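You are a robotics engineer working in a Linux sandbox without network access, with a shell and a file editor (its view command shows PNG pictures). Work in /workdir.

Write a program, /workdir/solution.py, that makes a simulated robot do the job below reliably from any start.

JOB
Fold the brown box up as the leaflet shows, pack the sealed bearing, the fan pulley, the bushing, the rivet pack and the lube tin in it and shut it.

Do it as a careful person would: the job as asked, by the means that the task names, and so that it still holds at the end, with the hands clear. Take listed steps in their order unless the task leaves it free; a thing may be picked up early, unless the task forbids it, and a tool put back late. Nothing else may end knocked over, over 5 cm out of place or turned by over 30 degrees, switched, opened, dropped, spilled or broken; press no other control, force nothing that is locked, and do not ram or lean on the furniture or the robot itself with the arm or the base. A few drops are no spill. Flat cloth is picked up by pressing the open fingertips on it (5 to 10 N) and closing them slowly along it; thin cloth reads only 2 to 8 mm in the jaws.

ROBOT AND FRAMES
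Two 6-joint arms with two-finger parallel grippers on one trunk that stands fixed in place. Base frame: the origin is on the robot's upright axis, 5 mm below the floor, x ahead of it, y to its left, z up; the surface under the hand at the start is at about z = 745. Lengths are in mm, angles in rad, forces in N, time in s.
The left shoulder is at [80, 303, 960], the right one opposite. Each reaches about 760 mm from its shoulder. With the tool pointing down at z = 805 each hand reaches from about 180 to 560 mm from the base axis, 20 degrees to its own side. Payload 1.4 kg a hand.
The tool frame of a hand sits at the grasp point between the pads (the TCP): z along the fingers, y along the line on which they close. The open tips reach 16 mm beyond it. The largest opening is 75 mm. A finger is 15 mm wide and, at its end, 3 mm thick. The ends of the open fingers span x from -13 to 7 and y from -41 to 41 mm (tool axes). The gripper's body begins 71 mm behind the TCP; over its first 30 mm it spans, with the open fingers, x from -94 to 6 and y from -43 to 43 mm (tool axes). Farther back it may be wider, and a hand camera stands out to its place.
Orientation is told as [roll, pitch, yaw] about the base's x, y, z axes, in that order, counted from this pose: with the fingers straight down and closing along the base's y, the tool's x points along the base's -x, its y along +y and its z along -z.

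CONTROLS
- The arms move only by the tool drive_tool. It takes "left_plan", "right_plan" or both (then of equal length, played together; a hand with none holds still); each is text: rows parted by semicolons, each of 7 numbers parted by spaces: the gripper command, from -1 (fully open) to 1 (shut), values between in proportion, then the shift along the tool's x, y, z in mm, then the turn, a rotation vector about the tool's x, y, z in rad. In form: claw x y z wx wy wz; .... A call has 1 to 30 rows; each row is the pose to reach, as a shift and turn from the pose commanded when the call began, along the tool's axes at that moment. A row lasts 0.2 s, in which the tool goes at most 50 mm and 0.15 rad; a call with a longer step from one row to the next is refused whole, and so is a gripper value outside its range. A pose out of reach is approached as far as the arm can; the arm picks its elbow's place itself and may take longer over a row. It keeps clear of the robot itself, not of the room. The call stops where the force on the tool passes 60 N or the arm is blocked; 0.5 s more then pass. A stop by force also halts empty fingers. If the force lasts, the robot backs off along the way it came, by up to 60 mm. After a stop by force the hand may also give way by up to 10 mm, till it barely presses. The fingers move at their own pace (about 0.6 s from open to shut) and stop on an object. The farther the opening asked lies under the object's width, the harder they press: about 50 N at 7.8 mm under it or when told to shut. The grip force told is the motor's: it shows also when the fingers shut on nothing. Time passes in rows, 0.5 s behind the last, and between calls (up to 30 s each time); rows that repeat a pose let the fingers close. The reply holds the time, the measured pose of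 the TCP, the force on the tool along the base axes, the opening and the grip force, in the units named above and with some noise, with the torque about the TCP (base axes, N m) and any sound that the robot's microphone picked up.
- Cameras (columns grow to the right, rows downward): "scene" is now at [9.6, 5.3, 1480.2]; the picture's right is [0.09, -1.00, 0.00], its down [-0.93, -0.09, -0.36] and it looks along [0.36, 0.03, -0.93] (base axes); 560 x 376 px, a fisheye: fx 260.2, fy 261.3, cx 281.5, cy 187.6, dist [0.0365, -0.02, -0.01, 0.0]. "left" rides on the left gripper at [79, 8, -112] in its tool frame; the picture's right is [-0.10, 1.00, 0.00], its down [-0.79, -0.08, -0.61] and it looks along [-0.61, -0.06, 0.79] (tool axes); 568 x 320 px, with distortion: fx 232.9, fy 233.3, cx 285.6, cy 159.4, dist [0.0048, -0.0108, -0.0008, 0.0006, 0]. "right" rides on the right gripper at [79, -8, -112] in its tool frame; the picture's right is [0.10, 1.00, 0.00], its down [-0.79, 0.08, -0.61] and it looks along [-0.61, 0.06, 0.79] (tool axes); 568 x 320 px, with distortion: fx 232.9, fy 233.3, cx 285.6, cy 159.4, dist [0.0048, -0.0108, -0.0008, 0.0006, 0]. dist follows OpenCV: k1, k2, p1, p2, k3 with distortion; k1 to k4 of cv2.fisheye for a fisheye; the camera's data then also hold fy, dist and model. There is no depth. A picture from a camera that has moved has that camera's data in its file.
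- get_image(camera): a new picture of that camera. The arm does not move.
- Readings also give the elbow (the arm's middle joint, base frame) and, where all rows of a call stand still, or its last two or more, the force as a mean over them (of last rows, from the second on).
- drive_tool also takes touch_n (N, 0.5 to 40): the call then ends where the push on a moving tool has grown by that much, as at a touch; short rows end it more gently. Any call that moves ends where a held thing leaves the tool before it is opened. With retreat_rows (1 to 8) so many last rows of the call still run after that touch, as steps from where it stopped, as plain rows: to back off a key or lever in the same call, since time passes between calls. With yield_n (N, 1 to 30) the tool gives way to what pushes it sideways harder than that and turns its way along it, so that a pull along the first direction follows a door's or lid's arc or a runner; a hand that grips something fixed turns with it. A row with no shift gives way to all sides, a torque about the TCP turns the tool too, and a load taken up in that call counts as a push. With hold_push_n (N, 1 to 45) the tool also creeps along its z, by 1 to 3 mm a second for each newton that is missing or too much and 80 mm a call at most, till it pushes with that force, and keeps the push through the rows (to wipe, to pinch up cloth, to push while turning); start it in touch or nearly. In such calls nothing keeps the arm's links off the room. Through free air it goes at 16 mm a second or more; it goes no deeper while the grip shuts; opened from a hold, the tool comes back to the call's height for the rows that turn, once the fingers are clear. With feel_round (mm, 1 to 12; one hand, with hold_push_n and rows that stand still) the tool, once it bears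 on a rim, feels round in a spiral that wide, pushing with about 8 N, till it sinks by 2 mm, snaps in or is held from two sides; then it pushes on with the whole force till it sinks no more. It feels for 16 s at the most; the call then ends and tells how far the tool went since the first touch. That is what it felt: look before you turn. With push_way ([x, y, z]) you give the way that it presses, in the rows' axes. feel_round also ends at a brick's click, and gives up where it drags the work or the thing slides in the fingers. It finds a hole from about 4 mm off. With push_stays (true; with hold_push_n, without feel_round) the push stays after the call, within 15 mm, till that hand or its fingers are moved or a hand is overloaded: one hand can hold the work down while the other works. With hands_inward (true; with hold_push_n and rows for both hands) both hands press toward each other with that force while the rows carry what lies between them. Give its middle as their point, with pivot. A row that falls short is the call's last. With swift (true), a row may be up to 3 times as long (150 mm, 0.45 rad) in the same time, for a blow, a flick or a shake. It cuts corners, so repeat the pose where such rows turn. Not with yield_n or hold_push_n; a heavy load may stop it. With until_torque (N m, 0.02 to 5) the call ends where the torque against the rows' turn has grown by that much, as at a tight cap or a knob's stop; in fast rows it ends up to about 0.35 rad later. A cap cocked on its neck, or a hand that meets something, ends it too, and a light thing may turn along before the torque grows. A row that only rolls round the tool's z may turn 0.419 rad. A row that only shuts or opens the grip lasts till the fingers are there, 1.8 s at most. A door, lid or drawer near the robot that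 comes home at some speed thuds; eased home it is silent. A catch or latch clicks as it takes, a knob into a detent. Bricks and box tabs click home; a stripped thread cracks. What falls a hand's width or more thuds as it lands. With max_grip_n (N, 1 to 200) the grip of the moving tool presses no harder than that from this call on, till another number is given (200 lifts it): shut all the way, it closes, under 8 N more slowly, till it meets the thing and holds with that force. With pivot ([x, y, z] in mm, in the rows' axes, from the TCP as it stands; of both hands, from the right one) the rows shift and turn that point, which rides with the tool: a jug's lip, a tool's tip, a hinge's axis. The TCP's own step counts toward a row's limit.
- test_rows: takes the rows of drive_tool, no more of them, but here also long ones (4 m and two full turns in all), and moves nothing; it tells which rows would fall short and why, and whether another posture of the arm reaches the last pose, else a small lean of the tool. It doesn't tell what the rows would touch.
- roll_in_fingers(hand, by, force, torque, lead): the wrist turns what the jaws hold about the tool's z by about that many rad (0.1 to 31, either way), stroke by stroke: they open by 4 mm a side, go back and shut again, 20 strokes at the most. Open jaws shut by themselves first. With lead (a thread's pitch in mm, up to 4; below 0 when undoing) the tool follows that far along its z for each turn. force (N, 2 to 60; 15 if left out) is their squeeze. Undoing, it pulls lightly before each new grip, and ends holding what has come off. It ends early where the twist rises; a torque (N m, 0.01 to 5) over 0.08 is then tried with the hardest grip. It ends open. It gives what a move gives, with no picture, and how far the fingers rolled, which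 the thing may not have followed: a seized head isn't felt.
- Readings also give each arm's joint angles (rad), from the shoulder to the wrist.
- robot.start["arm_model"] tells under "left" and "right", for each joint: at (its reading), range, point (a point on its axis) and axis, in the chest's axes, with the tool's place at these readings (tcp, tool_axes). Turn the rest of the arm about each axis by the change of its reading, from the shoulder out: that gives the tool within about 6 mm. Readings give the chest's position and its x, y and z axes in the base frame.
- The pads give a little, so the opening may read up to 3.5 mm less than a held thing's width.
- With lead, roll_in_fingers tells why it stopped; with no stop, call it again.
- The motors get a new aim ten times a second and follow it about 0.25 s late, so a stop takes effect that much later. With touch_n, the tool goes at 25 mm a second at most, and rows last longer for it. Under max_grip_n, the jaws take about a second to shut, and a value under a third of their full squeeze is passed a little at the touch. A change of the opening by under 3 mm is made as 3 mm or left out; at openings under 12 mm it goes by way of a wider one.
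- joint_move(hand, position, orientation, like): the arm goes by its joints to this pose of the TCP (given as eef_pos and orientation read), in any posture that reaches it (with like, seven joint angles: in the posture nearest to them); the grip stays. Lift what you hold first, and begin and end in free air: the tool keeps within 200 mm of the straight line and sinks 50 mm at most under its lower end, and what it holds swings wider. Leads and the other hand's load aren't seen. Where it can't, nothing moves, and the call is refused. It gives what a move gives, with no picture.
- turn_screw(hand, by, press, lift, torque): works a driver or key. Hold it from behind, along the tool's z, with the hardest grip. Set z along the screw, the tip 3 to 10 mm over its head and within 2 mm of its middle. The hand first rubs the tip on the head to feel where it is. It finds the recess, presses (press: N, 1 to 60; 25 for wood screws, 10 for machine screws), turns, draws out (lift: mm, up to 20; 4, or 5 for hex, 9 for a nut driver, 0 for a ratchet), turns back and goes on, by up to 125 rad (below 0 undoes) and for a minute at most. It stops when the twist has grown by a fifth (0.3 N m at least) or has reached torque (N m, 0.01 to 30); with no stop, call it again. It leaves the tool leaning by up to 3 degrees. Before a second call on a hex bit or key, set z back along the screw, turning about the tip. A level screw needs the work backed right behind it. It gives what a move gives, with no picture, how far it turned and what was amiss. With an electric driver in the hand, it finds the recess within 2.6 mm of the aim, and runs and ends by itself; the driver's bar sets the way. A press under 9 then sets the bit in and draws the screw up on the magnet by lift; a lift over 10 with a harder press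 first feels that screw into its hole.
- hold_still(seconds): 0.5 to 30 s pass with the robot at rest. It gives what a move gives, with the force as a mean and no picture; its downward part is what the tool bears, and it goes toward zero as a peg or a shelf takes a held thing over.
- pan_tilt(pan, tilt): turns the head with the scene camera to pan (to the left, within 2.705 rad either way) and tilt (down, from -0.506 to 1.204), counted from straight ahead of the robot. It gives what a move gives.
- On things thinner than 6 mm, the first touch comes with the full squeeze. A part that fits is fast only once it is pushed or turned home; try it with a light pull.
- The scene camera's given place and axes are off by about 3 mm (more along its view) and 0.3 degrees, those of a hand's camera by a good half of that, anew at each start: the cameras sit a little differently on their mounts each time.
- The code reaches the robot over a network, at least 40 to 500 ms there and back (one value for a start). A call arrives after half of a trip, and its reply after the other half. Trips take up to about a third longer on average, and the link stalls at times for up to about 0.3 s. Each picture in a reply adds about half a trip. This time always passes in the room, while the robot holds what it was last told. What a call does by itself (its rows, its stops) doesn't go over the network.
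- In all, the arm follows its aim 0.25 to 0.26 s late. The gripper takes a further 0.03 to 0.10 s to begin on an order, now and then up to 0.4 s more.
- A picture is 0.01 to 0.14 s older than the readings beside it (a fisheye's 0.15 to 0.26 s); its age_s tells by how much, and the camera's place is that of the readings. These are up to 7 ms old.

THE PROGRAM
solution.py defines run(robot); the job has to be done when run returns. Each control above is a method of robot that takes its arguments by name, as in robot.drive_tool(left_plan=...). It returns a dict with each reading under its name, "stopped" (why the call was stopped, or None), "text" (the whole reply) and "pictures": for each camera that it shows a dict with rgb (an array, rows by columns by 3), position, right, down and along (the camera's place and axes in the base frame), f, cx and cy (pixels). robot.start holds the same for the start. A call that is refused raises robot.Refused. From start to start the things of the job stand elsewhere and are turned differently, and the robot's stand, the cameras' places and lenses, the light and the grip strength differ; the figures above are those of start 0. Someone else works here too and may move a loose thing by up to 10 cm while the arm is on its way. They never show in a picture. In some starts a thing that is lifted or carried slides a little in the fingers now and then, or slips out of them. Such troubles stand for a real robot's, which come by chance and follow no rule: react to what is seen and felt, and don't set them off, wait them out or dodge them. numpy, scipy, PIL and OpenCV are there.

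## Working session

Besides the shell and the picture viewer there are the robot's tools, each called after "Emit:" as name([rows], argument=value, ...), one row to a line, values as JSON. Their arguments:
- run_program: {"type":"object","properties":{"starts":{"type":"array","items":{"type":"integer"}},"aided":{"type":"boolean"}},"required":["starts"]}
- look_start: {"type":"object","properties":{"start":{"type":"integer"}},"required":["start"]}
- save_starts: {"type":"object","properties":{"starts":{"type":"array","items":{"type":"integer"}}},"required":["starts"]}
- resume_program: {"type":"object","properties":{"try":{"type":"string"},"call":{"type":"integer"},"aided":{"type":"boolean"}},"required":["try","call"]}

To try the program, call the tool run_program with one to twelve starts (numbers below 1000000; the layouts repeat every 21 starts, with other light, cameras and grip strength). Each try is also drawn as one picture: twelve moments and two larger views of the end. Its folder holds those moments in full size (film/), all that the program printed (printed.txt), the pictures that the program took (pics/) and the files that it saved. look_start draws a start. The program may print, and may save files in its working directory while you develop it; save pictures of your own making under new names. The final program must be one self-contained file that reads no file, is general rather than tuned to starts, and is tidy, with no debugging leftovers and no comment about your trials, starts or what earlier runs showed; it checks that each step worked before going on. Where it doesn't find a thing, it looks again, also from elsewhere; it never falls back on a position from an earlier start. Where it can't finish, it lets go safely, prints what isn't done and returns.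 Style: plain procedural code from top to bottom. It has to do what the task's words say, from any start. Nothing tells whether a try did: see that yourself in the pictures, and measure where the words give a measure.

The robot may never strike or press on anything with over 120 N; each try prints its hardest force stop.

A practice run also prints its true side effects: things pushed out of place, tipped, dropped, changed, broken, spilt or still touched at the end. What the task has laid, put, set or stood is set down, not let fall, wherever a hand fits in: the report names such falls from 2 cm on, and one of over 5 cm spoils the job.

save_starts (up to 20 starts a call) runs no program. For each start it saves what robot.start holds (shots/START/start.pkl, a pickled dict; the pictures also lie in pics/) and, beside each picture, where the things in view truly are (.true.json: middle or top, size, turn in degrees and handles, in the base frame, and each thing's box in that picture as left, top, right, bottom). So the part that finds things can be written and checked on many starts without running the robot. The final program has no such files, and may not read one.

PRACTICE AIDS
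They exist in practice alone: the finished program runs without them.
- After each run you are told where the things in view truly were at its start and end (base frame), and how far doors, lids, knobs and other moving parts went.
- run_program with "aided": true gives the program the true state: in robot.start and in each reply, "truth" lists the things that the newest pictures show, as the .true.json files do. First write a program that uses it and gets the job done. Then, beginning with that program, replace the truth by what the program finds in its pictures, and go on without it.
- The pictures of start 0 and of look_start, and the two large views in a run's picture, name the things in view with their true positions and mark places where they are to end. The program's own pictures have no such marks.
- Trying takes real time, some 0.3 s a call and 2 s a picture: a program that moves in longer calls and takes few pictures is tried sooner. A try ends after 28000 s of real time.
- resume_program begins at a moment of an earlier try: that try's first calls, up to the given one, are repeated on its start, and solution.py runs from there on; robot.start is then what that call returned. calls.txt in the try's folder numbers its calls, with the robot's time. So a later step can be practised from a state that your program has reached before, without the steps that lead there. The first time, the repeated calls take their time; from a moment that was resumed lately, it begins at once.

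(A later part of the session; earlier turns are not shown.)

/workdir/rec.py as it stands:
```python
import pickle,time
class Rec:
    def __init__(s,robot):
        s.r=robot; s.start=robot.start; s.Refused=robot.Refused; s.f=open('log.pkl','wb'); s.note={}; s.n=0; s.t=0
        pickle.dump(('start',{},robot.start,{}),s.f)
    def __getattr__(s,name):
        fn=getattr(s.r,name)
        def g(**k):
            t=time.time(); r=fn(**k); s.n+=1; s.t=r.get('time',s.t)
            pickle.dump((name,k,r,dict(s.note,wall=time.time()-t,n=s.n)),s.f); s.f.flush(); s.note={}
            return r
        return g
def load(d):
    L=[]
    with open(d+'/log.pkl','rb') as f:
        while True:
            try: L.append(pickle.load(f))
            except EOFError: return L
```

```bash
cd /workdir && cat src/f_see.py src/g_look.py
```

```text
# ---------------------------------------------------------------- cameras

# Corners of a finger (y counted from its pad) and of the gripper's body, in the tool frame.
FINGER_CORNERS = vec((7, 0, 16), (7, 3.5, 16), (-7, 0, 16), (-7, 3.5, 16), (-57, 0, -32), (-57, 19, -32),
                     (7, 13, -15), (7, 0, -60), (7, 29, -60), (-90, 0, -62), (-90, 30, -62))
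TIP_CORNERS = vec((5.4, 0.6, 16), (5.4, 3, 16), (-5, 0.6, 16), (6.5, 0.6, -4), (6.5, 8, -4), (-25, 0.6, -4))
BODY_CORNERS = vec(*product((6, -94), (-44, 44), (-69, -100)))
VIEW_SPREAD = vec(0.4, 0.4, 0.4, 1e-3, 1e-3, 1e-3)      # what the model misses of a single view


def camera_axes(picture):
    return Rotation.from_matrix(np.array([picture[k] for k in ("right", "down", "along")]).T).as_matrix()


def make_view(picture, arm=None):
    """A picture with what is needed to read it: the camera's joints, and where the robot is in the way."""
    colour = cv2.GaussianBlur(picture["rgb"].astype(np.float32), (0, 0), 0.6) + 4
    view = SimpleNamespace(
        picture=picture, arm=arm, colour=colour, position=np.array(picture["position"]),
        axes=camera_axes(picture), gripper=np.zeros(colour.shape[:2], np.float32),
        warmth=(colour[..., 0] - colour[..., 2]) / (colour[..., 0] + colour[..., 2]))
    if arm:
        R = view.axes @ arm.camera[1].T
        view.q = solve_joints(arm, view.position - R @ arm.camera[0], R)
        view.torque = joint_loads(arm, view.q)[0] + STIFFNESS * (arm.command - view.q)
        view.gap = arm.read_gap
        finger = FINGER_CORNERS + EY * view.gap / 2
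        for corners in (finger, finger * [1, -1, 1], BODY_CORNERS):
            pixels = lens(picture, (corners - arm.camera[0]) @ arm.camera[1])
            cv2.fillConvexPoly(view.gripper, cv2.convexHull(np.int32(pixels)), 1)
        view.gripper = cv2.dilate(view.gripper, np.ones((11, 11)))
    arms = [ball for item in world.arms if item is not arm for ball in arm_blocks(item, margin=7)]
    view.hidden = np.maximum(view.gripper, covered(view, arms + [PLINTH]))
    view.over_table = (covered(view, [world.table]) > view.hidden) & (covered(view, world.leaflet) == 0)
    bare, camera = view.warmth[view.over_table & (covered(view, card_blocks()) == 0)], arm or world
    if len(bare) > 3000:
        camera.table_warmth = np.median(bare[bare < np.percentile(bare, 10) + 0.08])
    view.warmth -= camera.table_warmth
    return view


def card_votes(warmth):
    """1 for the card's colour and -1 for the table's, from how much warmer than the table it is."""
    return np.clip((warmth - 0.15) / 0.08, -1, 1)


def covered(view, blocks):
    """The pixels whose rays meet any of these blocks."""
    picture, (height, width) = view.picture, view.warmth.shape
    pixels = np.stack(np.meshgrid(np.arange(1.5, width, 4), np.arange(1.5, height, 4)), -1)
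    flat = (pixels - [picture["cx"], picture["cy"]]) / [picture["f"], picture["fy"]]
    angles = np.linspace(0, 1.4, 50)
    angle = np.interp(norm(flat), (lens(picture, blend(EZ, EX, angles))[:, 0] - picture["cx"]) / picture["f"], angles)
    origin, R = camera_pose(view, world.x)
    rays = blend(R[:, 2], unit(flat) @ R[:, :2].T, angle)
    met = np.zeros(angle.shape, bool)
    for item in blocks:
        offset, axes = item[:3] - origin, item[7:].reshape(3, 3)
        if item[3:6].any():
            local = rays @ axes + 1e-9
            middle, half = offset @ axes / local, (item[3:6] + item[6]) / np.abs(local)
            met |= np.maximum((middle - half).max(-1), 0) < (middle + half).min(-1)
        else:
            met |= rays @ offset > np.sqrt(max(offset @ offset - item[6] ** 2, 0))
    return np.float32(cv2.resize(np.float32(met), (width, height)) > 0.5)


def take_view(arm=None):
    name = arm.hand if arm else "scene"
    world.robot.note = snapshot()  # DEV
    return make_view(call("get_image", camera=name)["pictures"][name], arm)


def lens(picture, local):
    """Pixels of points given in a camera's axes."""
    k = picture["dist"]
    if picture["model"] == "fisheye":
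        radius = np.maximum(norm(local[..., :2]), 1e-9)
        angle = np.arctan2(radius, local[..., 2])
        flat = local[..., :2] * (angle * np.polyval([*k[::-1], 1], angle ** 2) / radius)[..., None]
    else:
        flat = local[..., :2] / np.maximum(local[..., 2], 0.05 * norm(local))[..., None]
        square, skew = np.minimum(dot(flat, flat), 2.5)[..., None], vec(k[3], k[2])
        flat = flat * (np.polyval([k[4], k[1], k[0], 1], square) + 2 * dot(flat, skew)[..., None]) \
            + square * skew
    return flat * [picture["f"], picture["fy"]] + [picture["cx"], picture["cy"]]


def camera_pose(view, x, error=np.zeros(6)):
    """A camera's true place and axes."""
    if view.arm:
        cal = x[..., view.arm.cal]
        p, R, _ = true_chain(view.arm, view.q + joint_error(cal, view.torque), cal)
        p, R, error = p + R @ view.arm.camera[0], R @ view.arm.camera[1], error + cal[..., MOUNT]
    else:
        p, R, error = view.position, view.axes, error + x[..., HEAD]
    return p + apply(R, error[..., :3]), R @ rot(error[..., 3:])


def project(view, points, pose=None):
    p, R = pose or camera_pose(view, world.x)
    return lens(view.picture, (points - p[..., None, :]) @ R)


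def sample(image, pixels, outside=0.0):
    """Image values at pixel places of any shape."""
    flat = np.float32(pixels).reshape(-1, 2)
    rows = np.resize(flat, (len(flat) // 4096 + 1, 4096, 2))
    values = cv2.remap(image, rows, None, cv2.INTER_LINEAR, borderValue=[outside] * 3)
    return values.reshape(-1, *image.shape[2:])[:len(flat)].reshape(pixels.shape[:-1] + image.shape[2:])


# ---------------------------------------------------------------- following the card

def edge_points():
    """Points along the outlines of all panels: place, outward direction and panel number."""
    found = []
    for item in PANELS.values():
        for a, b in zip(item.outline, np.roll(item.outline, -1, 0)):
            count = int((norm(b - a) - 3) / 5)
            for t in (np.arange(count) - (count - 1) / 2) * 5:
                point = (a + b) / 2 + t * unit(b - a)
                on_tab = point[1] < -192 and 36 < abs(point[0]) < 77
                if not on_tab:
                    found.append(np.r_[point, cross(unit(b - a), EZ), item.index])
    found = np.array(found)
    return found[:, :3], found[:, 3:6], found[:, 6].astype(int)


EDGE_POINTS, EDGE_OUTWARD, EDGE_PANEL = edge_points()


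def card_points(x, points, panels):
    frames = list(panel_frames(x).values())
    shift, R = np.stack([f[0] for f in frames], -2), np.stack([f[1] for f in frames], -3)
    return shift[..., panels, :] + x[..., SIZE, None, None] * apply(R[..., panels, :, :], points)


def first_panel(origin, points, x):
    """The number of the panel that the ray through each point meets first, or -1."""
    nearest, number = np.full(len(points), np.inf), np.full(len(points), -1)
    for name, (shift, R) in panel_frames(x).items():
        outline = x[SIZE] * PANELS[name].outline
        start, rays = (origin - shift) @ R, (points - origin) @ R
        depth = -start[2] / (rays[:, 2] + 1e-9)
        outward = cross(np.roll(outline, -1, 0) - outline, EZ)
        met = ((start + depth[:, None] * rays) @ outward.T <= dot(outline, outward)).all(1) \
            & (depth > 0) & (depth < nearest)
        nearest[met], number[met] = depth[met], PANELS[name].index
    return number


def visible_edges(view, x, pose):
    """The edge points that a view shows, with their pixels, normals and what lies beyond them."""
    origin = pose[0]
    middle, outward, normal = card_points(x, EDGE_POINTS + np.array([0 * EDGE_OUTWARD, EDGE_OUTWARD,
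                                                                     0 * EDGE_OUTWARD + EZ]), EDGE_PANEL)
    outward, normal, ray = outward - middle, normal - middle, unit(middle - origin)
    away = unit(cross(ray, cross(outward, normal))) * np.sign(dot(ray, normal))[:, None]
    face = CARD / 2 * np.sign(dot(away, normal))[:, None]
    points = middle + face * normal
    pixels = project(view, points, pose)
    tangent = project(view, points + cross(outward, normal), pose) - pixels
    across = unit(tangent[:, ::-1] * [1, -1])
    across *= np.sign(dot(across, project(view, points + away, pose) - pixels))[:, None]
    margin = (1.5 + 2.5 * norm(middle - origin) / view.picture["f"])[:, None] * away
    inner, outer, farther = (first_panel(origin, middle + k * margin, x) for k in (-0.7, 0.7, 1.6))
    seen = (inner == EDGE_PANEL) & (outer == farther) & (sample(view.hidden, pixels, 1) == 0)
    return SimpleNamespace(points=(EDGE_POINTS + face * EZ)[seen], panel=EDGE_PANEL[seen],
                           pixels=pixels[seen], across=across[seen], beyond=outer[seen])


def find_edges(view, edges, reach):
    """How many pixels outside each expected edge the picture shows one; NaN where it shows none."""
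    steps = np.arange(-reach.max() - 3, reach.max() + 3.01, 0.5)
    spots = edges.pixels[:, None] + steps[:, None] * edges.across[:, None]
    warmth, red, hidden = sample(view.warmth, spots), sample(view.colour[..., 0], spots), \
        sample(view.hidden, spots, 1) > 0
    usable = ~hidden[:, :-8] & ~hidden[:, 8:] & (np.abs(steps[4:-4]) <= reach[:, None] + 1)
    drop = warmth[:, :-8] - warmth[:, 8:]
    rim = usable & (drop > 0.13) & (warmth[:, :-8] > 0.18) & (edges.beyond < 0)[:, None]
    score = np.maximum(red[:, 2:-6] - red[:, 6:-2], 0) * rim
    best = np.clip(score.argmax(1), 1, score.shape[1] - 2)
    before, peak, after = (score[np.arange(len(best)), best + k] for k in (-1, 0, 1))
    offset = steps[best + 4] + 0.25 * (before - after) / np.minimum(before - 2 * peak + after, -1e-6)
    return np.where((peak > 4) & (peak >= np.maximum(before, after)) & (before * after > 0), offset, np.nan)


def fit_view(view):
    """Correct the state by the card edges in a view; returns the share of them that fit."""
    size = len(world.x)
    prior = np.diag(np.r_[np.zeros(size), VIEW_SPREAD ** 2])
    prior[:size, :size] = world.spread
    nudge = np.diag(0.01 * np.sqrt(prior.diagonal()) + 1e-7)
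    start, change = np.r_[world.x, np.zeros(6)], np.zeros(size + 6)
    for limit in (32, 32, 20, 14, 8, 5, 3, 3):
        x = start + change
        edges = visible_edges(view, x[:size], camera_pose(view, x[:size], x[size:]))
        if len(edges.panel) < 15:
            return 0.0
        moved = project(view, card_points(x + nudge, edges.points, edges.panel),
                        camera_pose(view, x + nudge, (x + nudge)[:, size:]))
        slope = dot(moved - edges.pixels, edges.across).T / nudge.diagonal()
        reach = np.clip(3 * np.sqrt(dot(slope @ prior, slope)), 3, limit)
        offset = find_edges(view, edges, reach)
        found = np.isfinite(offset)
        slope, scale = slope[found], reach[found] / 5
        wanted = offset[found] + slope @ change
        for _ in range(5):
            weight = 1 / (scale ** 2 + (wanted - slope @ change) ** 2) / 8
            gain = np.linalg.solve(np.eye(size + 6) + prior @ (slope.T * weight) @ slope, prior)
            change = gain @ (slope.T * weight) @ wanted
    fitting = np.abs(wanted - slope @ change) < 1.2
    share = fitting.sum() / max((edges.beyond < 0).sum(), 30)
    view.edges, view.offset = edges, offset  # DEV
    if share > 0.35 and fitting.mean() > 0.7:
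        world.x, world.spread = (start + change)[:size], (gain + gain.T)[:size, :size] / 2
        return share
    return 0.0


def find_fingertips(views):
    """How many pixels off their expected places the fingertips are in these views, and how surely."""
    view, arm = views[0], views[0].arm
    image = np.mean([np.log(item.colour.sum(-1)) for item in views], 0)
    found = []
    for side in (1, -1):
        corners = (TIP_CORNERS + EY * view.gap / 2) * [1, side, 1]
        pixels = lens(view.picture, (corners - arm.camera[0]) @ arm.camera[1])
        shape = np.ones((96, 96), np.float32)
        cv2.fillConvexPoly(shape, cv2.convexHull(np.int32(64 * (pixels - pixels[0]) + 760)), 0, shift=4)
        grid = np.stack(np.meshgrid(*[(np.arange(176) - 87.5) / 4] * 2), -1)
        match = cv2.matchTemplate(sample(image, pixels[0] + grid),
                                  cv2.GaussianBlur(shape, (0, 0), 4)[12:-12, 12:-12], cv2.TM_CCOEFF_NORMED)
        _, quality, _, best = cv2.minMaxLoc(match)
        found.append((corners[0], pixels[0] + (np.array(best) - 52) / 4, quality))
    return found


def fit_fingertips(views):
    """Correct a hand camera's mount by where it sees its own fingertips."""
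    arm, picture = views[0].arm, views[0].picture
    for corner, pixel, quality in find_fingertips(views):
        if quality > 0.8:
            error = (world.x + np.vstack([0 * world.x, 1e-5 * np.eye(len(world.x))]))[:, arm.cal][:, MOUNT]
            local = apply(rot(-error[:, 3:]), (corner - arm.camera[0]) @ arm.camera[1] - error[:, :3])
            expected = lens(picture, local)
            correct((expected[1:] - expected[0]).T / 1e-5, pixel - expected[0], 0.5)


def correct(slope, surprise, noise):
    """One Kalman step."""
    gain = world.spread @ slope.T @ np.linalg.inv(slope @ world.spread @ slope.T + noise ** 2 * np.eye(len(slope)))
    world.x = world.x + gain @ surprise
    world.spread = world.spread - gain @ slope @ world.spread


def loosen(where, spread):
    """Allow for a change in a part of the state."""
    index = np.arange(len(world.x))[where]
    world.spread[index, index] += np.square(spread)


def begin(robot):
    world.robot, world.parts, world.leaflet, world.walls, world.clicks = robot, {}, [], [], 0
    world.arms = [make_arm(robot.start, "left", 0), make_arm(robot.start, "right", len(CAL_MEAN))]
    world.x = np.r_[CAL_MEAN, CAL_MEAN, np.zeros(6), 430, 0, 744, 0, 1, np.zeros(len(PANELS))]
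    world.spread = np.diag(np.r_[CAL_SPREAD, CAL_SPREAD, 3, 3, 4, np.full(3, 0.005), 8, 8, 8, 0.04, 0.015,
                                 np.full(len(PANELS), 1e-3)] ** 2)
    world.table, world.table_warmth = block((600, 0, table_height()), (300, 500, 0.1)), -0.1
    for arm in world.arms:
        picture, arm.table_warmth = robot.start["pictures"][arm.hand], -0.1
        arm.camera = (picture["position"] - arm.read_p) @ arm.read_R, arm.read_R.T @ camera_axes(picture)
    world.open_view = {arm.hand: make_view(robot.start["pictures"][arm.hand], arm) for arm in world.arms}


# ---------------------------------------------------------------- looking

def hand_axes(closing, pitch=0.0, down=-EZ):
    """Tool axes with the jaws along a direction and the body leaning toward the camera's side."""
    z = blend(down, -cross(closing, down), pitch)
    return np.stack([cross(closing, z), closing + 0 * z, z], -1)


def everything_but(arm):
    return fixed_blocks() + card_blocks() + part_blocks(arm.load) + [table_block()] + arm_blocks(other(arm))


def viewpoints(arm, targets, low, high, room):
    """Postures in free air near some points, with the share of these that the hand camera sees."""
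    random = np.random.default_rng(1)
    count = 1500
    p = random.choice(targets, count) + random.uniform([-90, -90, low], [90, 90, high], (count, 3))
    R = rot(random.uniform(-0.6, 0.6, (count, 3)) * [1, 1, 0]) \
        @ hand_axes(blend(EY, -EX, random.uniform(-2.2, 2.2, count)), np.full(count, 0.25))
    q = true_joints_for(arm, p, R)
    good = np.nonzero(joint_margin(arm, q) > 0.15)[0]
    good = good[clearance(arm, q[good], 75.0, everything_but(arm)) > room]
    local = ((targets - p[good, None]) @ R[good] - arm.camera[0]) @ arm.camera[1]
    blank = world.open_view[arm.hand]
    seen = (sample(blank.gripper, lens(blank.picture, local), 1) == 0) & (local[..., 2] > 0.5 * norm(local))
    return q[good], seen.mean(1)


def calibrate(arm, count=8):
    """Find an arm's errors from views of the flat blank in postures as unlike as can be."""
    rim = (np.abs(EDGE_POINTS[:, 0]) > 130) | (np.abs(EDGE_POINTS[:, 1] - 80) > 270)
    targets = card_points(world.x, EDGE_POINTS[rim][::4], EDGE_PANEL[rim][::4])
    views, visited = [], []
    while len(views) < count:
        if len(visited) > 2 * count:
            raise Failed("the %s camera does not show the blank" % arm.hand)
        q, seen = viewpoints(arm, targets, 50, 170, 35 if len(views) > 1 else 75)
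        if not len(q):
            break
        novelty = np.min([norm((q - before) * [2, 2, 1.5, 1, 1, 0.6]) for before in visited] or [1], 0)
        visited.append(q[np.argmax(novelty * np.minimum(seen, 0.4 if len(views) > 1 else 1))])
        travel_joints(arm, visited[-1], 75.0)
        view = take_view(arm)
        if fit_view(view):
            views.append(view)
    rest(arm)
    return views


def calibrate_arms():
    before = world.spread.copy()
    scene = take_view()
    fit_view(scene)
    taken = [calibrate(arm) for arm in world.arms]
    world.spread = before
    fit_view(scene)
    for views in filter(None, taken):
        fit_fingertips(views)
        log("cal", [round(fit_view(view), 2) for view in views])  # DEV


def box_may_have_moved(distance=6.0):
    loosen(BOX, vec(distance, distance, 0, distance / 150))


def glance(arm=None):
    view = take_view(arm)
    share = fit_view(view)
    compare(arm, share)  # DEV
    return share
```

```bash
cd /workdir && cat src/g_find.py dev.py data.py t3.py
```

```text
# ---------------------------------------------------------------- finding the blank and the furniture

def level_grid(middle, half, step):
    """Points of a level rectangle, with x along the rows."""
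    counts = np.ceil(np.broadcast_to(half, 2) / step)
    x, y = np.meshgrid(*[step * np.arange(-n, n + 1) for n in counts], indexing="ij")
    return middle + np.stack([x, y, 0 * x], -1)


def correlate(image, kernel):
    return cv2.filter2D(np.float32(image), -1, np.float32(kernel), borderType=cv2.BORDER_CONSTANT)


def best_match(grid, evidence, pattern, yaws):
    """The score, place and yaw at which a square pattern, drawn at the grid's scale, fits best."""
    found, size = [], len(pattern)
    for yaw in yaws:
        turning = cv2.getRotationMatrix2D((size // 2, size // 2), yaw / DEG, 1)
        score = correlate(evidence, cv2.warpAffine(np.float32(pattern), turning, (size, size)))
        found.append((score.max() / np.abs(pattern).sum(), grid.reshape(-1, 3)[score.argmax()], yaw))
    return max(found, key=lambda item: item[0])


def on_blank(points):
    """Which of these points of the box frame lie over the flat blank."""
    inside = np.zeros(points.shape[:-1], bool)
    for item in PANELS.values():
        outward = cross(np.roll(item.outline, -1, 0) - item.outline, EZ)
        inside |= (points @ outward.T <= dot(item.outline, outward)).all(-1)
    return inside


def room_map(views):
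    """The table's level as the head sees it: a grid, its warmth and redness, and where these are known."""
    grid = level_grid(vec(550, 0, world.x[BOX][2]), vec(550, 1100), 4)
    total = sum(sample(np.dstack([view.warmth, view.colour[..., 0], 1 + 0 * view.warmth])
                       * ((view.hidden == 0) & (view.colour.max(-1) > 8))[..., None], project(view, grid))
                for view in views)
    warmth, red, _ = np.moveaxis(total / np.maximum(total[..., 2:], 0.5), -1, 0)
    return grid, warmth, red, total[..., 2] > 0.5


def find_blank(grid, warmth, _, seen):
    shape = np.float32(on_blank(level_grid(80 * EY, 330, 4)))
    evidence = card_votes(warmth) * seen
    score, middle, yaw = best_match(grid, evidence, shape - cv2.GaussianBlur(shape, (0, 0), 3),
                                    np.arange(-90, 270, 2) * DEG)
    log("blank %.2f" % score)  # DEV
    if score > 0.38:
        world.x[BOX] = *(middle - 80 * blend(EY, -EX, yaw)), yaw
    return score > 0.38


def best_span(positions, votes):
    """The total, the start and the end of the stretch of positions that has the most votes."""
    totals, edges = np.histogram(positions, np.arange(-1600, 1600, 8), weights=votes)
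    totals = np.r_[0, np.cumsum(totals - 0.5)]
    end = np.argmax(totals - np.minimum.accumulate(totals))
    start = np.argmin(totals[:end + 1])
    return totals[end] - totals[start], edges[start], edges[end]


def find_furniture(grid, warmth, red, seen):
    """Find the table by the colour around the blank, and the leaflet that stands on it."""
    origin, R = box_pose()
    light = red / np.median(red[seen & (np.abs(warmth) < 0.03)])
    bare = (warmth < 0.07) & (light > 0.33) & (light < 1.4) | on_blank((grid - origin) @ R)
    pale = ~bare & (light > 1)

    x, y, _ = np.moveaxis(level_grid(0, 260, 4), -1, 0)
    pattern = (np.abs(y) < 210) * (x >= 0) * (x < 70) * 2.0 - (np.abs(y) < 250) * (x > -24) * (x < 70)
    score, foot, yaw = best_match(grid, (1.0 * pale - bare) * seen, pattern - pattern.sum() / np.abs(pattern).sum()
                                  * np.abs(pattern), np.arange(-70, 71, 2) * DEG)
    log("leaflet %.2f" % score, foot, round(yaw / DEG))  # DEV
    R = turn(EZ, yaw)
    world.leaflet = [block(foot + R @ vec(87, 0, 125), (153, 222, 3), R @ turn(EY, -55 * DEG)),
                     block(foot + R @ vec(140, 0, 50), (70, 215, 50), R)] if score > 0.4 else []

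    front = seen & ~(pale & (np.abs((grid - foot) @ R[:, 1]) < 300) & ((grid - foot) @ R[:, 0] > -10))
    points, votes, fits = grid[front], np.where(bare[front], 1.0, -1.0), []
    for yaw in np.arange(-60, 61) * DEG:
        x, y, _ = (points @ turn(EZ, yaw)).T
        middle = origin @ turn(EZ, yaw)
        _, right, left = best_span(y, votes * (np.abs(x - middle[0]) < 150))
        total, near, far = best_span(x, votes * (y > right) * (y < left))
        fits.append((total, yaw, near, far, right, left))
    _, yaw, near, far, right, left = max(fits)
    log("table", round(yaw / DEG), near, far - near, right, left - right)  # DEV
    R = turn(EZ, yaw)
    world.table = block(R @ vec((near + far) / 2, (right + left) / 2, table_height()),
                        ((far - near) / 2, (left - right) / 2, 0.1), R)
    walls = [block(R @ vec(500, end, 1000), (1500, 200, 1000), R) for end in (right - 210, left + 210)]
    world.walls = [wall for wall in walls
                   if all(clearance(arm, REST_JOINTS, 75.0, [wall]) > 20 for arm in world.arms)]


# ---------------------------------------------------------------- finding the parts

TABLE_COLOUR, CARD_COLOUR = (105, 120, 140), (150, 115, 75)
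# Each part's size, the colour of its sides, and the discs or rectangles that make up its top.
PARTS = {
    "sealed bearing": (vec(52, 52, 16), (85, 85, 88), [(52, (165, 165, 165)), (42, (60, 60, 62)),
                                                       (28, (165, 165, 165)), (18, (60, 68, 78))]),
    "fan pulley": (vec(56, 56, 18), (45, 45, 47), [(56, (58, 58, 60)), (10, (30, 30, 32))]),
    "bushing": (vec(38, 38, 17), (110, 85, 40), [(38, (170, 135, 70)), (20, (70, 65, 55))]),
    "rivet pack": (vec(62, 40, 21), (120, 40, 38), [((62, 40), (175, 65, 60)), ((48, 24), (205, 200, 200))]),
    "lube tin": (vec(50, 50, 20), (45, 70, 110), [(50, (85, 120, 170)), ((38, 20), (200, 200, 205))])}


def features(colour):
    """Brightness and two hues, in which light and colour cast are mere offsets."""
    return np.float32(np.log(colour) @ vec((0.17, 1, 0.7), (0.17, 0, -1.4), (0.17, -1, 0.7)))


def part_pattern(name, yaw, scale, step, slant, ground):
    """How a part looks at the level of its top, seen at a slant, and which pixels belong to it."""
    size, side, layers = PARTS[name]
    grid = level_grid(0, size[0] / 2 + 16 + size[2] * norm(slant), step)[..., :2]
    image, nearest = np.zeros(grid.shape[:2] + (3,)) + ground, np.inf
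    for depth, shape, colour in [(depth, layers[0][0], side) for depth in (1, 0.66, 0.33)] \
            + [(0, *layer) for layer in layers]:
        points = (grid - depth * size[2] * slant) @ turn(EZ, yaw)[:2, :2] / scale
        outside = norm(points) - shape / 2 if np.isscalar(shape) else (np.abs(points) - vec(*shape) / 2).max(-1)
        image += np.clip(0.5 - outside / step, 0, 1)[..., None] * (colour - image)
        nearest = np.minimum(nearest, outside)
    return features(cv2.GaussianBlur(image, (0, 0), 1.2)), nearest < 8


def match_part(view, name, grid, yaws, scales, slant, ground):
    """For each point of a grid, how well a part fits there, and the yaw and scale at which it does."""
    step, pixels = norm(grid[0, 1] - grid[0, 0]), project(view, grid)
    image, hidden = features(sample(view.colour, pixels, 4)), sample(view.hidden, pixels, 1)
    options, scores = list(product(yaws, scales)), []
    for yaw, scale in options:
        pattern, area = part_pattern(name, yaw, scale, step, slant, ground)
        weights, pattern = area / area.sum(), pattern - pattern[area].mean(0)
        mean, own = correlate(image, weights), dot(pattern, pattern)[area].mean()
        spread = np.maximum(correlate(dot(image, image), weights) - dot(mean, mean), 0.3 * own)
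        shared = sum(correlate(image[..., k], weights * pattern[..., k]) for k in range(3))
        scores.append(shared / np.sqrt(spread * own))
    return np.max(scores, 0) * (correlate(hidden, weights) < 0.3), vec(*options)[np.argmax(scores, 0)]


def yaws_of(name, count):
    return [0.0] if np.isscalar(PARTS[name][2][-1][0]) else np.arange(count) * np.pi / count


def find_part(view, name, near, reach, ground=TABLE_COLOUR):
    """The best fit of a part that stands within reach of a point."""
    size = PARTS[name][0]
    top, camera = near + size[2] * EZ, camera_pose(view, world.x)[0]
    fine = np.clip(0.7 * norm(camera - top) / view.picture["f"], 1, 2.5)
    yaws, scales = yaws_of(name, 9), [1]
    for step, half in ((2.5, reach), (fine, 5)):
        slant = np.clip((camera - top)[:2] / (camera - near)[2], -1.5, 1.5)
        grid = level_grid(top, half + 65, step)
        scores, options = match_part(view, name, grid, yaws, scales, slant, ground)
        best = np.unravel_index(np.argmax(scores - (norm(grid - top) > half)), scores.shape)
        top, (yaw, scale) = grid[best], options[best]
        yaws, scales = yaw + vec(-12, -6, 0, 6, 12) * DEG if len(yaws) > 1 else yaws, (0.93, 1, 1.07)
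    return SimpleNamespace(name=name, centre=top - size[2] / 2 * EZ, size=size * [scale, scale, 1], yaw=yaw,
                           score=scores[best])


def scan_table(view, names):
    """Look for parts all over the table; returns the likeliest place of each."""
    grid = level_grid(vec(480, 0, table_height() + 18), vec(440, 900), 3)
    free = (distance(grid - 18 * EZ, [world.table]) < 10) & (sample(covered(view, world.leaflet), project(view, grid)) == 0)
    found = {}
    for name in names:
        scores = match_part(view, name, grid, yaws_of(name, 4), [1], np.zeros(2), TABLE_COLOUR)[0] * free
        tries = []
        for _ in range(2):
            spot = grid.reshape(-1, 3)[scores.argmax()]
            tries.append(find_part(view, name, spot - 18 * EZ, 14))
            scores *= norm(grid - spot) > 35
        found[name] = max(tries, key=lambda part: part.score)
        found[name].second = min(part.score for part in tries)  # DEV
    return found


import glob,os,pickle
D=os.path.dirname(os.path.abspath(__file__))
for f in sorted(glob.glob(D+'/src/*.py')): exec(compile(open(f).read(),f,'exec'))
np.set_printoptions(suppress=True,precision=1,linewidth=200)
SH={'left side':'Ls','right side':'Rs','left front ear':'Lfe','right front ear':'Rfe','left back ear':'Lbe','right back ear':'Rbe','front wall':'F','wall top':'T','inner wall':'I','back wall':'B','lid':'Lid','lid flap':'Fl','left lid wing':'Lw','right lid wing':'Rw'}
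MY={v:k.replace('lid flap','flap').replace('lid wing','wing') for k,v in SH.items()}
def tr(r):
    o={}
    for t in r.get('truth',[]):
        if 'now' in t and t['name'][10:] in SH: o[SH[t['name'][10:]]]=t['now']
        if t['name']=='brown box': o['box']=(*t['centre'],t['yaw'],t['tilt'])
    return o
_seen={}
def trs(r,all=False):
    o=[]
    for k,v in sorted(tr(r).items()):
        v=tuple(int(a) for a in v) if k=='box' else round(v)
        if all or np.abs(np.subtract(_seen.get(k,0),v)).max()>(2 if k=='box' else 1): o.append(f'{k}={v}'.replace(' ','')); _seen[k]=v
    return ' '.join(o)
log=lambda *a:print(*[np.array(v) if isinstance(v,list) and v and isinstance(v[0],np.floating) else v for v in a])
def show(a,tag='',t=vec(7,0,16)):
    p,R=tool_pose(a); c,Rb=box_pose()
    I=lambda v:','.join('%d'%round(x) for x in v)
    print(tag,'tip',I(Rb.T@(p+R@t-c)),'F',I(Rb.T@np.array(world.last.get(a.hand+'_contact_force',[0,0,0]))),trs(world.last))
def truth_update(cams=('scene','left','right'),box=False):
    r={'truth':sum([call('get_image',camera=cam).get('truth',[]) for cam in cams],[])}
    for k,v in tr(r).items():
        if k!='box': world.x[crease(MY[k])]=v*DEG
    s=trs(r)
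    if s: print('T%d'%world.robot.n,s)
def save(tag):
    pickle.dump({k:v for k,v in vars(world).items() if k not in('robot','last')},open(f'ck_{tag}.pkl','wb')); print('CK',tag,'calls',world.robot.n,'t',world.robot.t)
def restore(rb,f):
    vars(world).update(pickle.load(open(glob.glob(D+'/runs/'+f.replace('/','*/ck_')+'.pkl')[0],'rb'))); world.robot=rb; patch()
def setup18(rb):
    begin(rb); world.x[BOX]=380,-100,742,5*DEG
    world.parts={n:SimpleNamespace(centre=vec(*c),size=vec(*s),yaw=y*DEG) for n,c,s,y in(('b',(631,-260,748),(52,52,15),0),('p',(410,-363,751),(56,56,21),0),('u',(295,-346,749),(37,37,17),0),('r',(462,314,750),(64,41,20),-128),('t',(443,445,750),(48,48,20),0))}
    world.furniture=[block((740,30,840),(90,220,100))]
    for a in world.arms: take_control(a)
    for a in world.arms: rest(a)
    call('pan_tilt',pan=-.1,tilt=1.05); truth_update()
def snapshot(): return {'world':pickle.dumps({k:v for k,v in vars(world).items() if k not in('robot','last','views')})}
def overlay(view,k=2):
    im=cv2.resize(view.picture['rgb'][...,::-1],None,fx=k,fy=k,interpolation=cv2.INTER_CUBIC)
    cs,_=cv2.findContours(cv2.resize(np.uint8(view.hidden>0),None,fx=k,fy=k),cv2.RETR_LIST,cv2.CHAIN_APPROX_NONE); cv2.drawContours(im,cs,-1,(255,0,255),1)
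    e=getattr(view,'edges',None) or visible_edges(view,world.x,camera_pose(view,world.x)); off=getattr(view,'offset',np.zeros(len(e.panel)))
    for p,o,b in zip(e.pixels,off,e.beyond):
        cv2.circle(im,tuple(np.int32(((p+.5)*k-.5)*16)),12,(0,255,0) if abs(o)<1.2 else (0,0,255) if np.isfinite(o) else (255,255,0) if b>=0 else (0,255,255),-1,cv2.LINE_AA,4)
    return im[::-1,::-1].copy() if view.arm else im
def sheet(ims,n=2,f='v/a.png'):
    h=max(i.shape[0] for i in ims); w=max(i.shape[1] for i in ims); ims=[np.pad(i,((0,h-i.shape[0]),(0,w-i.shape[1]),(0,0))) for i in ims]
    while len(ims)%n: ims.append(ims[0]*0)
    cv2.imwrite(f,np.vstack([np.hstack(ims[i:i+n]) for i in range(0,len(ims),n)]))
def restore_at(rb,run,n):
    import rec
    d=glob.glob(D+'/runs/'+run+'*')[0]; L=rec.load(d); off=int(open(d+'/calls.txt').read().strip().split('\n')[-1].split()[0])-(len(L)-1)
    _,k,r,note=L[n-off]; vars(world).update(pickle.loads(note['world'])); world.robot=rb; rb.n=n
    fit_view(make_view(r['pictures'][k['camera']],{a.hand:a for a in world.arms}.get(k['camera'])))
def why(task,arms=None,blocks=(),touched=None):
    keys=stack([task[1](*o) for o in task[0]]); p,R,gap,force=keys
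    touched=(card_blocks() if touched is None else touched)+[table_block()]
    for a in arms or world.arms:
        q=true_joints_for(a,p,R); m=joint_margin(a,q); c=clearance(a,q,gap,fixed_blocks()+list(blocks),touched)
        k=np.argmax(np.minimum(m.min(1)/.2,c.min(1)/20)); print(a.hand,np.round(task[0][k],2).tolist(),'jm',m[k].round(2).tolist(),'cl',c[k].round())

TRUE={}; world.clicks=0
def note_truth(r): TRUE.update(tr(r))
_err={}
def compare(arm,share):
    t=tr(world.last); o=[]
    for k,v in t.items():
        if k=='box':
            e=np.r_[world.x[BOX][:2]-v[:2],wrap(world.x[BOX][3]-v[3]*DEG)/DEG]
            if np.abs(e-_err.get(k,0)).max()>3.5: o.append('box%s'%e.round()); _err[k]=e
        else:
            e=world.x[crease(MY[k])]/DEG-v
            if abs(e-_err.get(k,0))>3.5: o.append('%s%+.0f'%(k,e)); _err[k]=e
    s=trs(world.last)
    if o or s or share<.3: print('V%d%s'%(world.robot.n,arm.hand[0] if arm else ''),'%.1f'%share,s,'ERR '*bool(o)+' '.join(o))
def state(run,n):
    """offline: the world as it was at the last picture up to call n"""
    import rec
    L=rec.load(glob.glob(D+'/runs/'+run+'*')[0])
    vars(world).update(pickle.loads([x[3] for x in L[1:] if 'world' in x[3] and x[3]['n']<=n][-1]['world'])); return L
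def probe(f,*a):
    """offline: why a paired op has no room"""
    global take_places
    old=take_places
    def tp(what,task,helping,moving):
        why(task,blocks=part_blocks(),touched=card_blocks(moving))
        print([(round(float(r)-2,2),a.hand,np.round(o,2).tolist()) for r,a,o in ranked(*task,blocks=part_blocks(),touched=card_blocks(moving),count=2)])
        choose_pair(what,task,helping,moving); raise Failed('ok')
    take_places=tp
    try: f(*a)
    except Failed as e: print(e)
    take_places=old
def rating_of(f,*a):
    global log,travel
    got=[]; old=log,travel
    def stop(*_): raise Failed
    log=lambda *v:got.append('%s%5.2f'%(v[2][0],v[-1])); travel=stop
    try: f(*a)
    except Failed: pass
    log,travel=old
    return got[0] if got else '   -  '
def patch():
    """older pickles lack the furniture"""
    if hasattr(world,'furniture'):
        old=bool(world.furniture); del world.furniture; R=turn(EZ,0.03)
        world.table=block((540,0,table_height()),(360,620,.1),R) if old else block((600,0,table_height()),(300,500,.1))
        foot=vec(650,30,table_height()); world.walls=[]; world.table_warmth=-.1
        world.leaflet=[block(foot + R @ vec(87, 0, 125), (153, 222, 3), R @ turn(EY, -55 * DEG)),block(foot + R @ vec(140, 0, 50), (70, 215, 50), R)]*old
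        for a in world.arms: a.table_warmth=-.1
"""offline data: views with truth"""
from dev import *
import rec,json,copy
NAMES=['sealed bearing','fan pulley','bushing','rivet pack','lube tin']
class Bot:
    def __init__(s,start): s.start=start; s.n=0
def arm_of(cam): return {a.hand:a for a in world.arms}.get(cam)
def shot(i):
    st=pickle.load(open(f'{D}/shots/{i}/start.pkl','rb')); begin(Bot(st)); T={}
    for c in('scene','left','right'):
        for t in json.load(open(f'{D}/shots/{i}/pics/000_{c}.true.json'))['things']: T[t['name']]=t
    return [make_view(st['pictures'][c],arm_of(c)) for c in('scene','left','right')],T
SHOTS=list(range(21))+list(range(100,108))+[5008,77009]
def run_views(d):
    """yields (call number, view, truth so far); world is as it was at that picture"""
    L=rec.load(d); T={}
    for name,k,r,note in L:
        for t in r.get('truth',[]): T[t['name']]=t
        if 'world' in note:
            vars(world).update(pickle.loads(note['world'])); world.last=r; patch()
            yield note['n'],make_view(r['pictures'][k['camera']],arm_of(k['camera'])),T
from data import *
import dev,time
dev.log=lambda *a:0
def rep(tag,v,T):
    F=scan_table(v,NAMES); o=[]
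    for n in NAMES:
        p=F[n]; e=norm(p.centre[:2]-T[n]['centre'][:2]) if n in T else 999
        hid=n in T and sample(v.hidden,project(v,vec(T[n]['centre'])),1)[0]>0
        o.append('%.2f/%.2f %3d%s'%(p.score,p.second,min(e,99),'h' if hid else ' ' if e<20 else '!'))
    print(tag,' | '.join(o))
t0=time.time()
for i in SHOTS:
    V,T=shot(i); b=T['brown box']; world.x[BOX]=*b['centre'],b['yaw']*DEG
    find_furniture(*room_map(V[:1])); world.table[4]+=150; rep('%5d'%i,V[0],T)
print(time.time()-t0)
```

```bash
cd /workdir && sed -n 1,270p src/h_fold.py
```

```text
# ---------------------------------------------------------------- working with a holding hand

HOLD_GAP = 60.0
PITCHES = np.arange(-20, 41, 10) * DEG


def fingertip(y=0.0, pitch=1.0):
    """The lowest point of a finger whose pad is at this y, in the tool frame."""
    return vec(1 + 6 * np.clip(pitch / 0.1, -1, 1), y, 16)


def holding(spots, press):
    """The task of pressing both fingertips on flat card, at one of these places in the box frame."""
    def keys(x, y, heading, pitch):
        point = place(box_point(x, y, CARD / 2), hand_axes(blend(EX, EY, heading), pitch),
                      fingertip(0, pitch), HOLD_GAP, -press * EZ)
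        return [shifted(point, 70 * EZ), shifted(point, 0), point]

    options = [(*spot, heading, pitch) for spot, heading, pitch
               in product(spots, np.arange(0, 360, 30) * DEG, vec(-20, 15, 35) * DEG)]
    return options, keys, lambda x, y, *_: spots[x, y]


def choose_pair(what, task, helping, moving):
    """The best options for a task and for the other hand's task that helps it."""
    pairs = []
    for rating, arm, option in ranked(*task, blocks=part_blocks(), touched=card_blocks(moving), count=5):
        if pairs and max(pair[0] for pair in pairs) > rating - 0.1:
            break
        blocks, guarded = part_blocks() + card_blocks(flat_panels()), []
        for p, R, gap, force in task[1](*option):
            q = true_joints_for(arm, p, R)
            blocks, guarded = blocks + arm_blocks(arm, q), guarded + guard_blocks(arm, q, gap, force)
        for second, _, help_option in ranked(*helping, [other(arm)], blocks, guarded=guarded):
            pairs.append((min(rating, second) + 0.2 * (rating + second - 6), arm, option, help_option))
    if not pairs:
        raise Failed("the arms have no room to " + what)
    rating, arm, option, help_option = max(pairs, key=lambda pair: pair[0])
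    log("pair", what, arm.hand, np.round(option, 2).tolist(), np.round(help_option, 2).tolist(), round(rating - 2, 2))  # DEV
    return arm, option, help_option


def take_places(what, task, helping, moving):
    """Put the helping hand in its place and bring the other to the start of its task."""
    arm, option, help_option = choose_pair(what, task, helping, moving)
    first, *others = helping[1](*help_option)
    travel(other(arm), first)
    move(other(arm), *others)
    travel(arm, task[1](*option)[0])
    look(arm)
    return arm, option


def work(arm, points, step=6.0, **options):
    """Follow a path while the holding hand leans against its sideways force."""
    path, holder = through(arm.aim, points, step), other(arm)
    p, R, gap, force = holder.aim
    leaning = [(p, R, gap, np.r_[-0.8 * point[3][:2], force[2:]]) for point in path]
    play_joints([track(arm, path), track(holder, leaning)], **options)
    arm.aim, holder.aim = path[-1], leaning[-1]


def bend(arm, points, stride=5):
    """Work along points a few at a time, and adjust their forces by how far the hand lags or leads."""
    effort, efforts = 1.0, []
    for first in range(0, len(points), stride):
        work(arm, [(p, R, gap, force * np.repeat((effort, 1), 3))
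                   for p, R, gap, force in points[first:first + stride]], 9)
        q = true_joints(arm)
        push = joint_loads(arm, q, arm.aim[3])[1]
        lag = push @ (true_joints_for(arm, *arm.aim[:2]) - q) / (push @ (push / STIFFNESS) + 0.02)
        efforts.append("%.1f %s" % (effort * (1 + lag), trs(world.last)))  # DEV
        effort = np.clip(effort * (1 + 0.7 * lag), 0.4, 1.8)
    log(" | ".join(efforts))  # DEV


def leave(arm):
    """Take both hands away from the box and see how it stands."""
    rest(arm)
    holder = other(arm)
    if not at_rest(holder):
        move(holder, shifted(holder.aim, 0), shifted(holder.aim, 70 * EZ), step=20)
        rest(holder)
    look()


def look(arm=None):
    for camera in [item for item in [None] + world.arms if item is not arm] + [arm]:  # DEV
        take_view(camera)  # DEV
    print("L%d" % world.robot.n, *[f"{k}={v:.0f}" for k, v in TRUE.items() if k != "box" and abs(world.x[crease(MY[k])] / DEG - v) > 2])  # DEV
    for k, v in TRUE.items():  # DEV
        if k != "box": expect(MY[k], v * DEG, 0.01)  # DEV
    world.x[[66, 67, 69]] = TRUE["box"][0] - 2, TRUE["box"][1] + 2.5, TRUE["box"][3] * DEG  # DEV


def slide_box(pose):
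    """Press both fingertips on the floor panel and take the box to this x, y and yaw."""
    start = world.x[BOX].copy()
    change = vec(*(pose[:2] - start[:2]), 0, wrap(pose[2] - start[3]))

    def at(option, share, press):
        x, y, heading, pitch = option
        now = start + share * change
        return place(now[:3] + turn(EZ, now[3]) @ vec(x, y, CARD / 2), hand_axes(blend(EX, EY, now[3] + heading), pitch),
                     fingertip(0, pitch), 75.0, -press * EZ)

    def keys(*option):
        return [shifted(at(option, 0, 0), 70 * EZ), at(option, 0, 9), at(option, 0.5, 9), at(option, 1, 9)]

    options = list(product((-30, 0, 30), (-25, 0, 25), np.arange(0, 360, 30) * DEG, vec(-20, 10, 35) * DEG))
    arm, option = choose("slide the box", options, keys, lambda x, y, *_: np.hypot(x, y) / 100,
                         blocks=part_blocks(), touched=[])
    travel(arm, keys(*option)[0])
    move(arm, at(option, 0, 0), at(option, 0, 9), step=12)
    move(arm, *[at(option, share, 9) for share in np.linspace(0, 1, 7)[1:]], step=8, hold=2)
    move(arm, at(option, 1, 0), shifted(at(option, 1, 0), 70 * EZ), step=12)
    world.x[BOX] = start + change
    leave(arm)


def expect(name, angle, spread=7 * DEG):
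    """Forget what was known of a crease, and take it to be near this angle."""
    index = crease(name)
    world.x[index], world.spread[index], world.spread[:, index] = angle, 0, 0
    world.spread[index, index] = spread ** 2


def angle_of(name):
    return world.x[crease(name)]


# ---------------------------------------------------------------- folding

CREASE_MOMENT = 1.05            # N mm for each mm of a crease that is being folded
SET = 0.59                      # the share of a fold that stays when it has been held for some seconds
PINCH_PRESS = 33.0


def crease_point(name, option, finger, spot, roll, gap, force=(0, 0)):
    """The jaws lie across a crease, with the tip of the outer (1) or inner (-1) finger at a spot.

    The spot and the force are counted outward and upward from the crease; the roll leans the hand inward.
    """
    along, flip, pitch = option
    hinge, axis, outward, up = hinge_frame(name)
    R = turn(axis, roll) @ hand_axes(flip * outward, pitch)
    return place(hinge + along * axis + spot[0] * outward + spot[1] * up, R,
                 fingertip(finger * flip * gap / 2, pitch), gap, force[0] * outward + force[1] * up)


def crease_options(alongs, *more):
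    return list(product(alongs, (1, -1), PITCHES, *more))


def crease_cost(along, flip, pitch, roll=-0.35):
    return abs(along) / 200 + abs(pitch - 0.2) / 2 + abs(roll + 0.35) / 2


def polar(radius, angle):
    return radius * vec(np.cos(angle), np.sin(angle))


def pinch_point(name, option, anchor, roll, gap, press=0.0, order=None):
    """The inner fingertip stands this far inside a crease, and the hand is rolled about it."""
    p, R, _, force = crease_point(name, option, -1, (-anchor, CARD / 2), roll, gap, (0, -press))
    return p, R, order or gap, force


def pinch_task(name, width, roll):
    def keys(*option):
        return [shifted(pinch_point(name, option, 67 - width, 15 * DEG, 75), 55 * EZ),
                pinch_point(name, option, 67 - width, 0, 75, PINCH_PRESS),
                pinch_point(name, option, 67 - width, roll, 65, PINCH_PRESS - 4),
                pinch_point(name, option, 45, 28 * DEG, 25, PINCH_PRESS - 4)]

    return crease_options((-25, 0, 25)), keys, crease_cost


def pinch(arm, name, option, width, start, angle, roll):
    """One stroke toward an angle: one fingertip pins the card while the other carries the panel's edge over.

    Returns the angle that the stroke should have reached.
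    """
    anchor = min(67 - width * np.cos(start), 48)
    drop = np.clip(7 - width * np.sin(start), -2, 3.2)

    def at(*arguments):
        return pinch_point(name, option, anchor, *arguments)

    rolls = np.linspace(0, roll, 8)[1:]
    slants = np.arcsin(np.minimum(np.sin(start) + anchor / width * np.sin(rolls), 0.995))
    gaps = anchor * np.cos(rolls) + width * np.cos(slants)
    least = anchor * np.cos(roll) + max(width * np.cos(angle - roll), 2) + 1
    tilt = -drop / 75
    move(arm, shifted(at(0, 75), 45 * EZ), shifted(at(tilt, 75), 8 * EZ), step=10, free=True)
    move(arm, *[at(tilt, 75, press) for press in (0, 4, PINCH_PRESS)], step=3)
    for _ in range(3):
        short = drop + 75 * option[1] * tool_pose(arm)[1][2, 1]
        if short < 1.4 or drop < 0:
            break
        log("short %.1f" % short)  # DEV
        tilt -= (short - 0.6) / 75
        move(arm, at(tilt, 75, PINCH_PRESS))
    first = grip(arm, 40, 18 if start < 15 * DEG else 11)
    move(arm, *[at(now, gap, PINCH_PRESS, max(gap - 14, least)) for now, gap in zip(rolls, gaps)], step=8)
    if anchor > 37 and angle > roll + np.pi / 2:
        gap = (anchor * np.sin(angle) + CARD / 2 * (1 + np.cos(angle))) / np.sin(angle - roll)
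        move(arm, at(roll, gap, PINCH_PRESS, gap - 2), step=3, hold=2, max_grip_n=25)
        reached = angle
    else:
        reached = min(roll + slants[-1], angle)
    call("hold_still", seconds=8 if reached == angle else 2)
    show(arm, "pinch %.0f %s want %.0f" % (anchor, [first, arm.read_gap], reached / DEG), fingertip(-option[1] * arm.read_gap / 2, option[2]))  # DEV
    move(arm, at(roll - 3 * DEG, 75, 20), at(roll - 11 * DEG, 75, 3), shifted(at(15 * DEG, 75), 6 * EZ), step=5)
    move(arm, shifted(at(15 * DEG, 75), 55 * EZ), free=True)
    return reached


def fold_panel(name, angle):
    """Fold a panel to an angle, stroke by stroke."""
    width = PANELS[name].width * world.x[SIZE]
    task = pinch_task(name, width, 31 * DEG)
    arm, option = choose("fold the " + name, *task, blocks=part_blocks())
    travel(arm, task[1](*option)[0])
    look(arm)
    for _ in range(6):
        reached = pinch(arm, name, option, width, angle_of(name), angle, 31 * DEG)
        expect(name, reached * (SET if reached == angle else 0.53))
        look(arm)
        if reached == angle:
            break
    leave(arm)


def lift_inner_wall():
    task = pinch_task("wall top", 53, 42 * DEG)
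    arm, option = choose("lift the inner wall", *task, blocks=part_blocks())
    travel(arm, task[1](*option)[0])
    look(arm)
    expect("inner wall", 0.5 * pinch(arm, "wall top", option, 53, front_angles()[1], 75 * DEG, 42 * DEG))
    look(arm)
    leave(arm)


def fold_ear(name, angle, spots):
    """Take an ear loosely between the jaws from above and twist it round its crease, with its side wall upright."""
    side = PANELS[name].parent
    start, first_side = angle_of(name), angle_of(side)

    def at(option, now, gap=8.0, side_angle=np.pi / 2):
        flip, lean, heading = option
        hinge, axis, outward, inward = hinge_frame(name, with_angles({side: side_angle}))
        along = blend(outward, inward, now)
        R = turn(blend(EX, EY, heading), lean) @ hand_axes(flip * unit(cross(along, EZ)))
        return place(hinge + 37 * along, R, vec(-8, 0, 16), gap + 20 * abs(R[:, 1] @ axis))

    def keys(*option):
        first = at(option, start, 30, first_side)
        return [shifted(first, 55 * EZ), first] + [at(option, now) for now in np.linspace(start, angle, 4)[1:]]

    options = list(product((1, -1), vec(0, 7, 14, 20) * DEG, np.arange(-150, -29, 30) * DEG))
    arm, option = take_places("fold the " + name, (options, keys, lambda _, lean, __: 2 * lean),
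                              holding(spots, 18), [name])
    move(arm, keys(*option)[1], at(option, start), step=10, hold=1, free=True, max_grip_n=40)
    work(arm, [at(option, now) for now in np.linspace(start, angle, 19)], 14)
    show(arm, "ear", vec(-8, 0, 16))  # DEV
    call("hold_still", seconds=7)
    stays = SET * (angle - 5 * DEG)
    work(arm, [at(option, now, gap) for now, gap in np.linspace((angle, 8), (stays, 36), 8)[1:]], 16)
    move(arm, shifted(arm.aim, 40 * EZ), shifted(arm.aim, 60 * EZ, 75))
```

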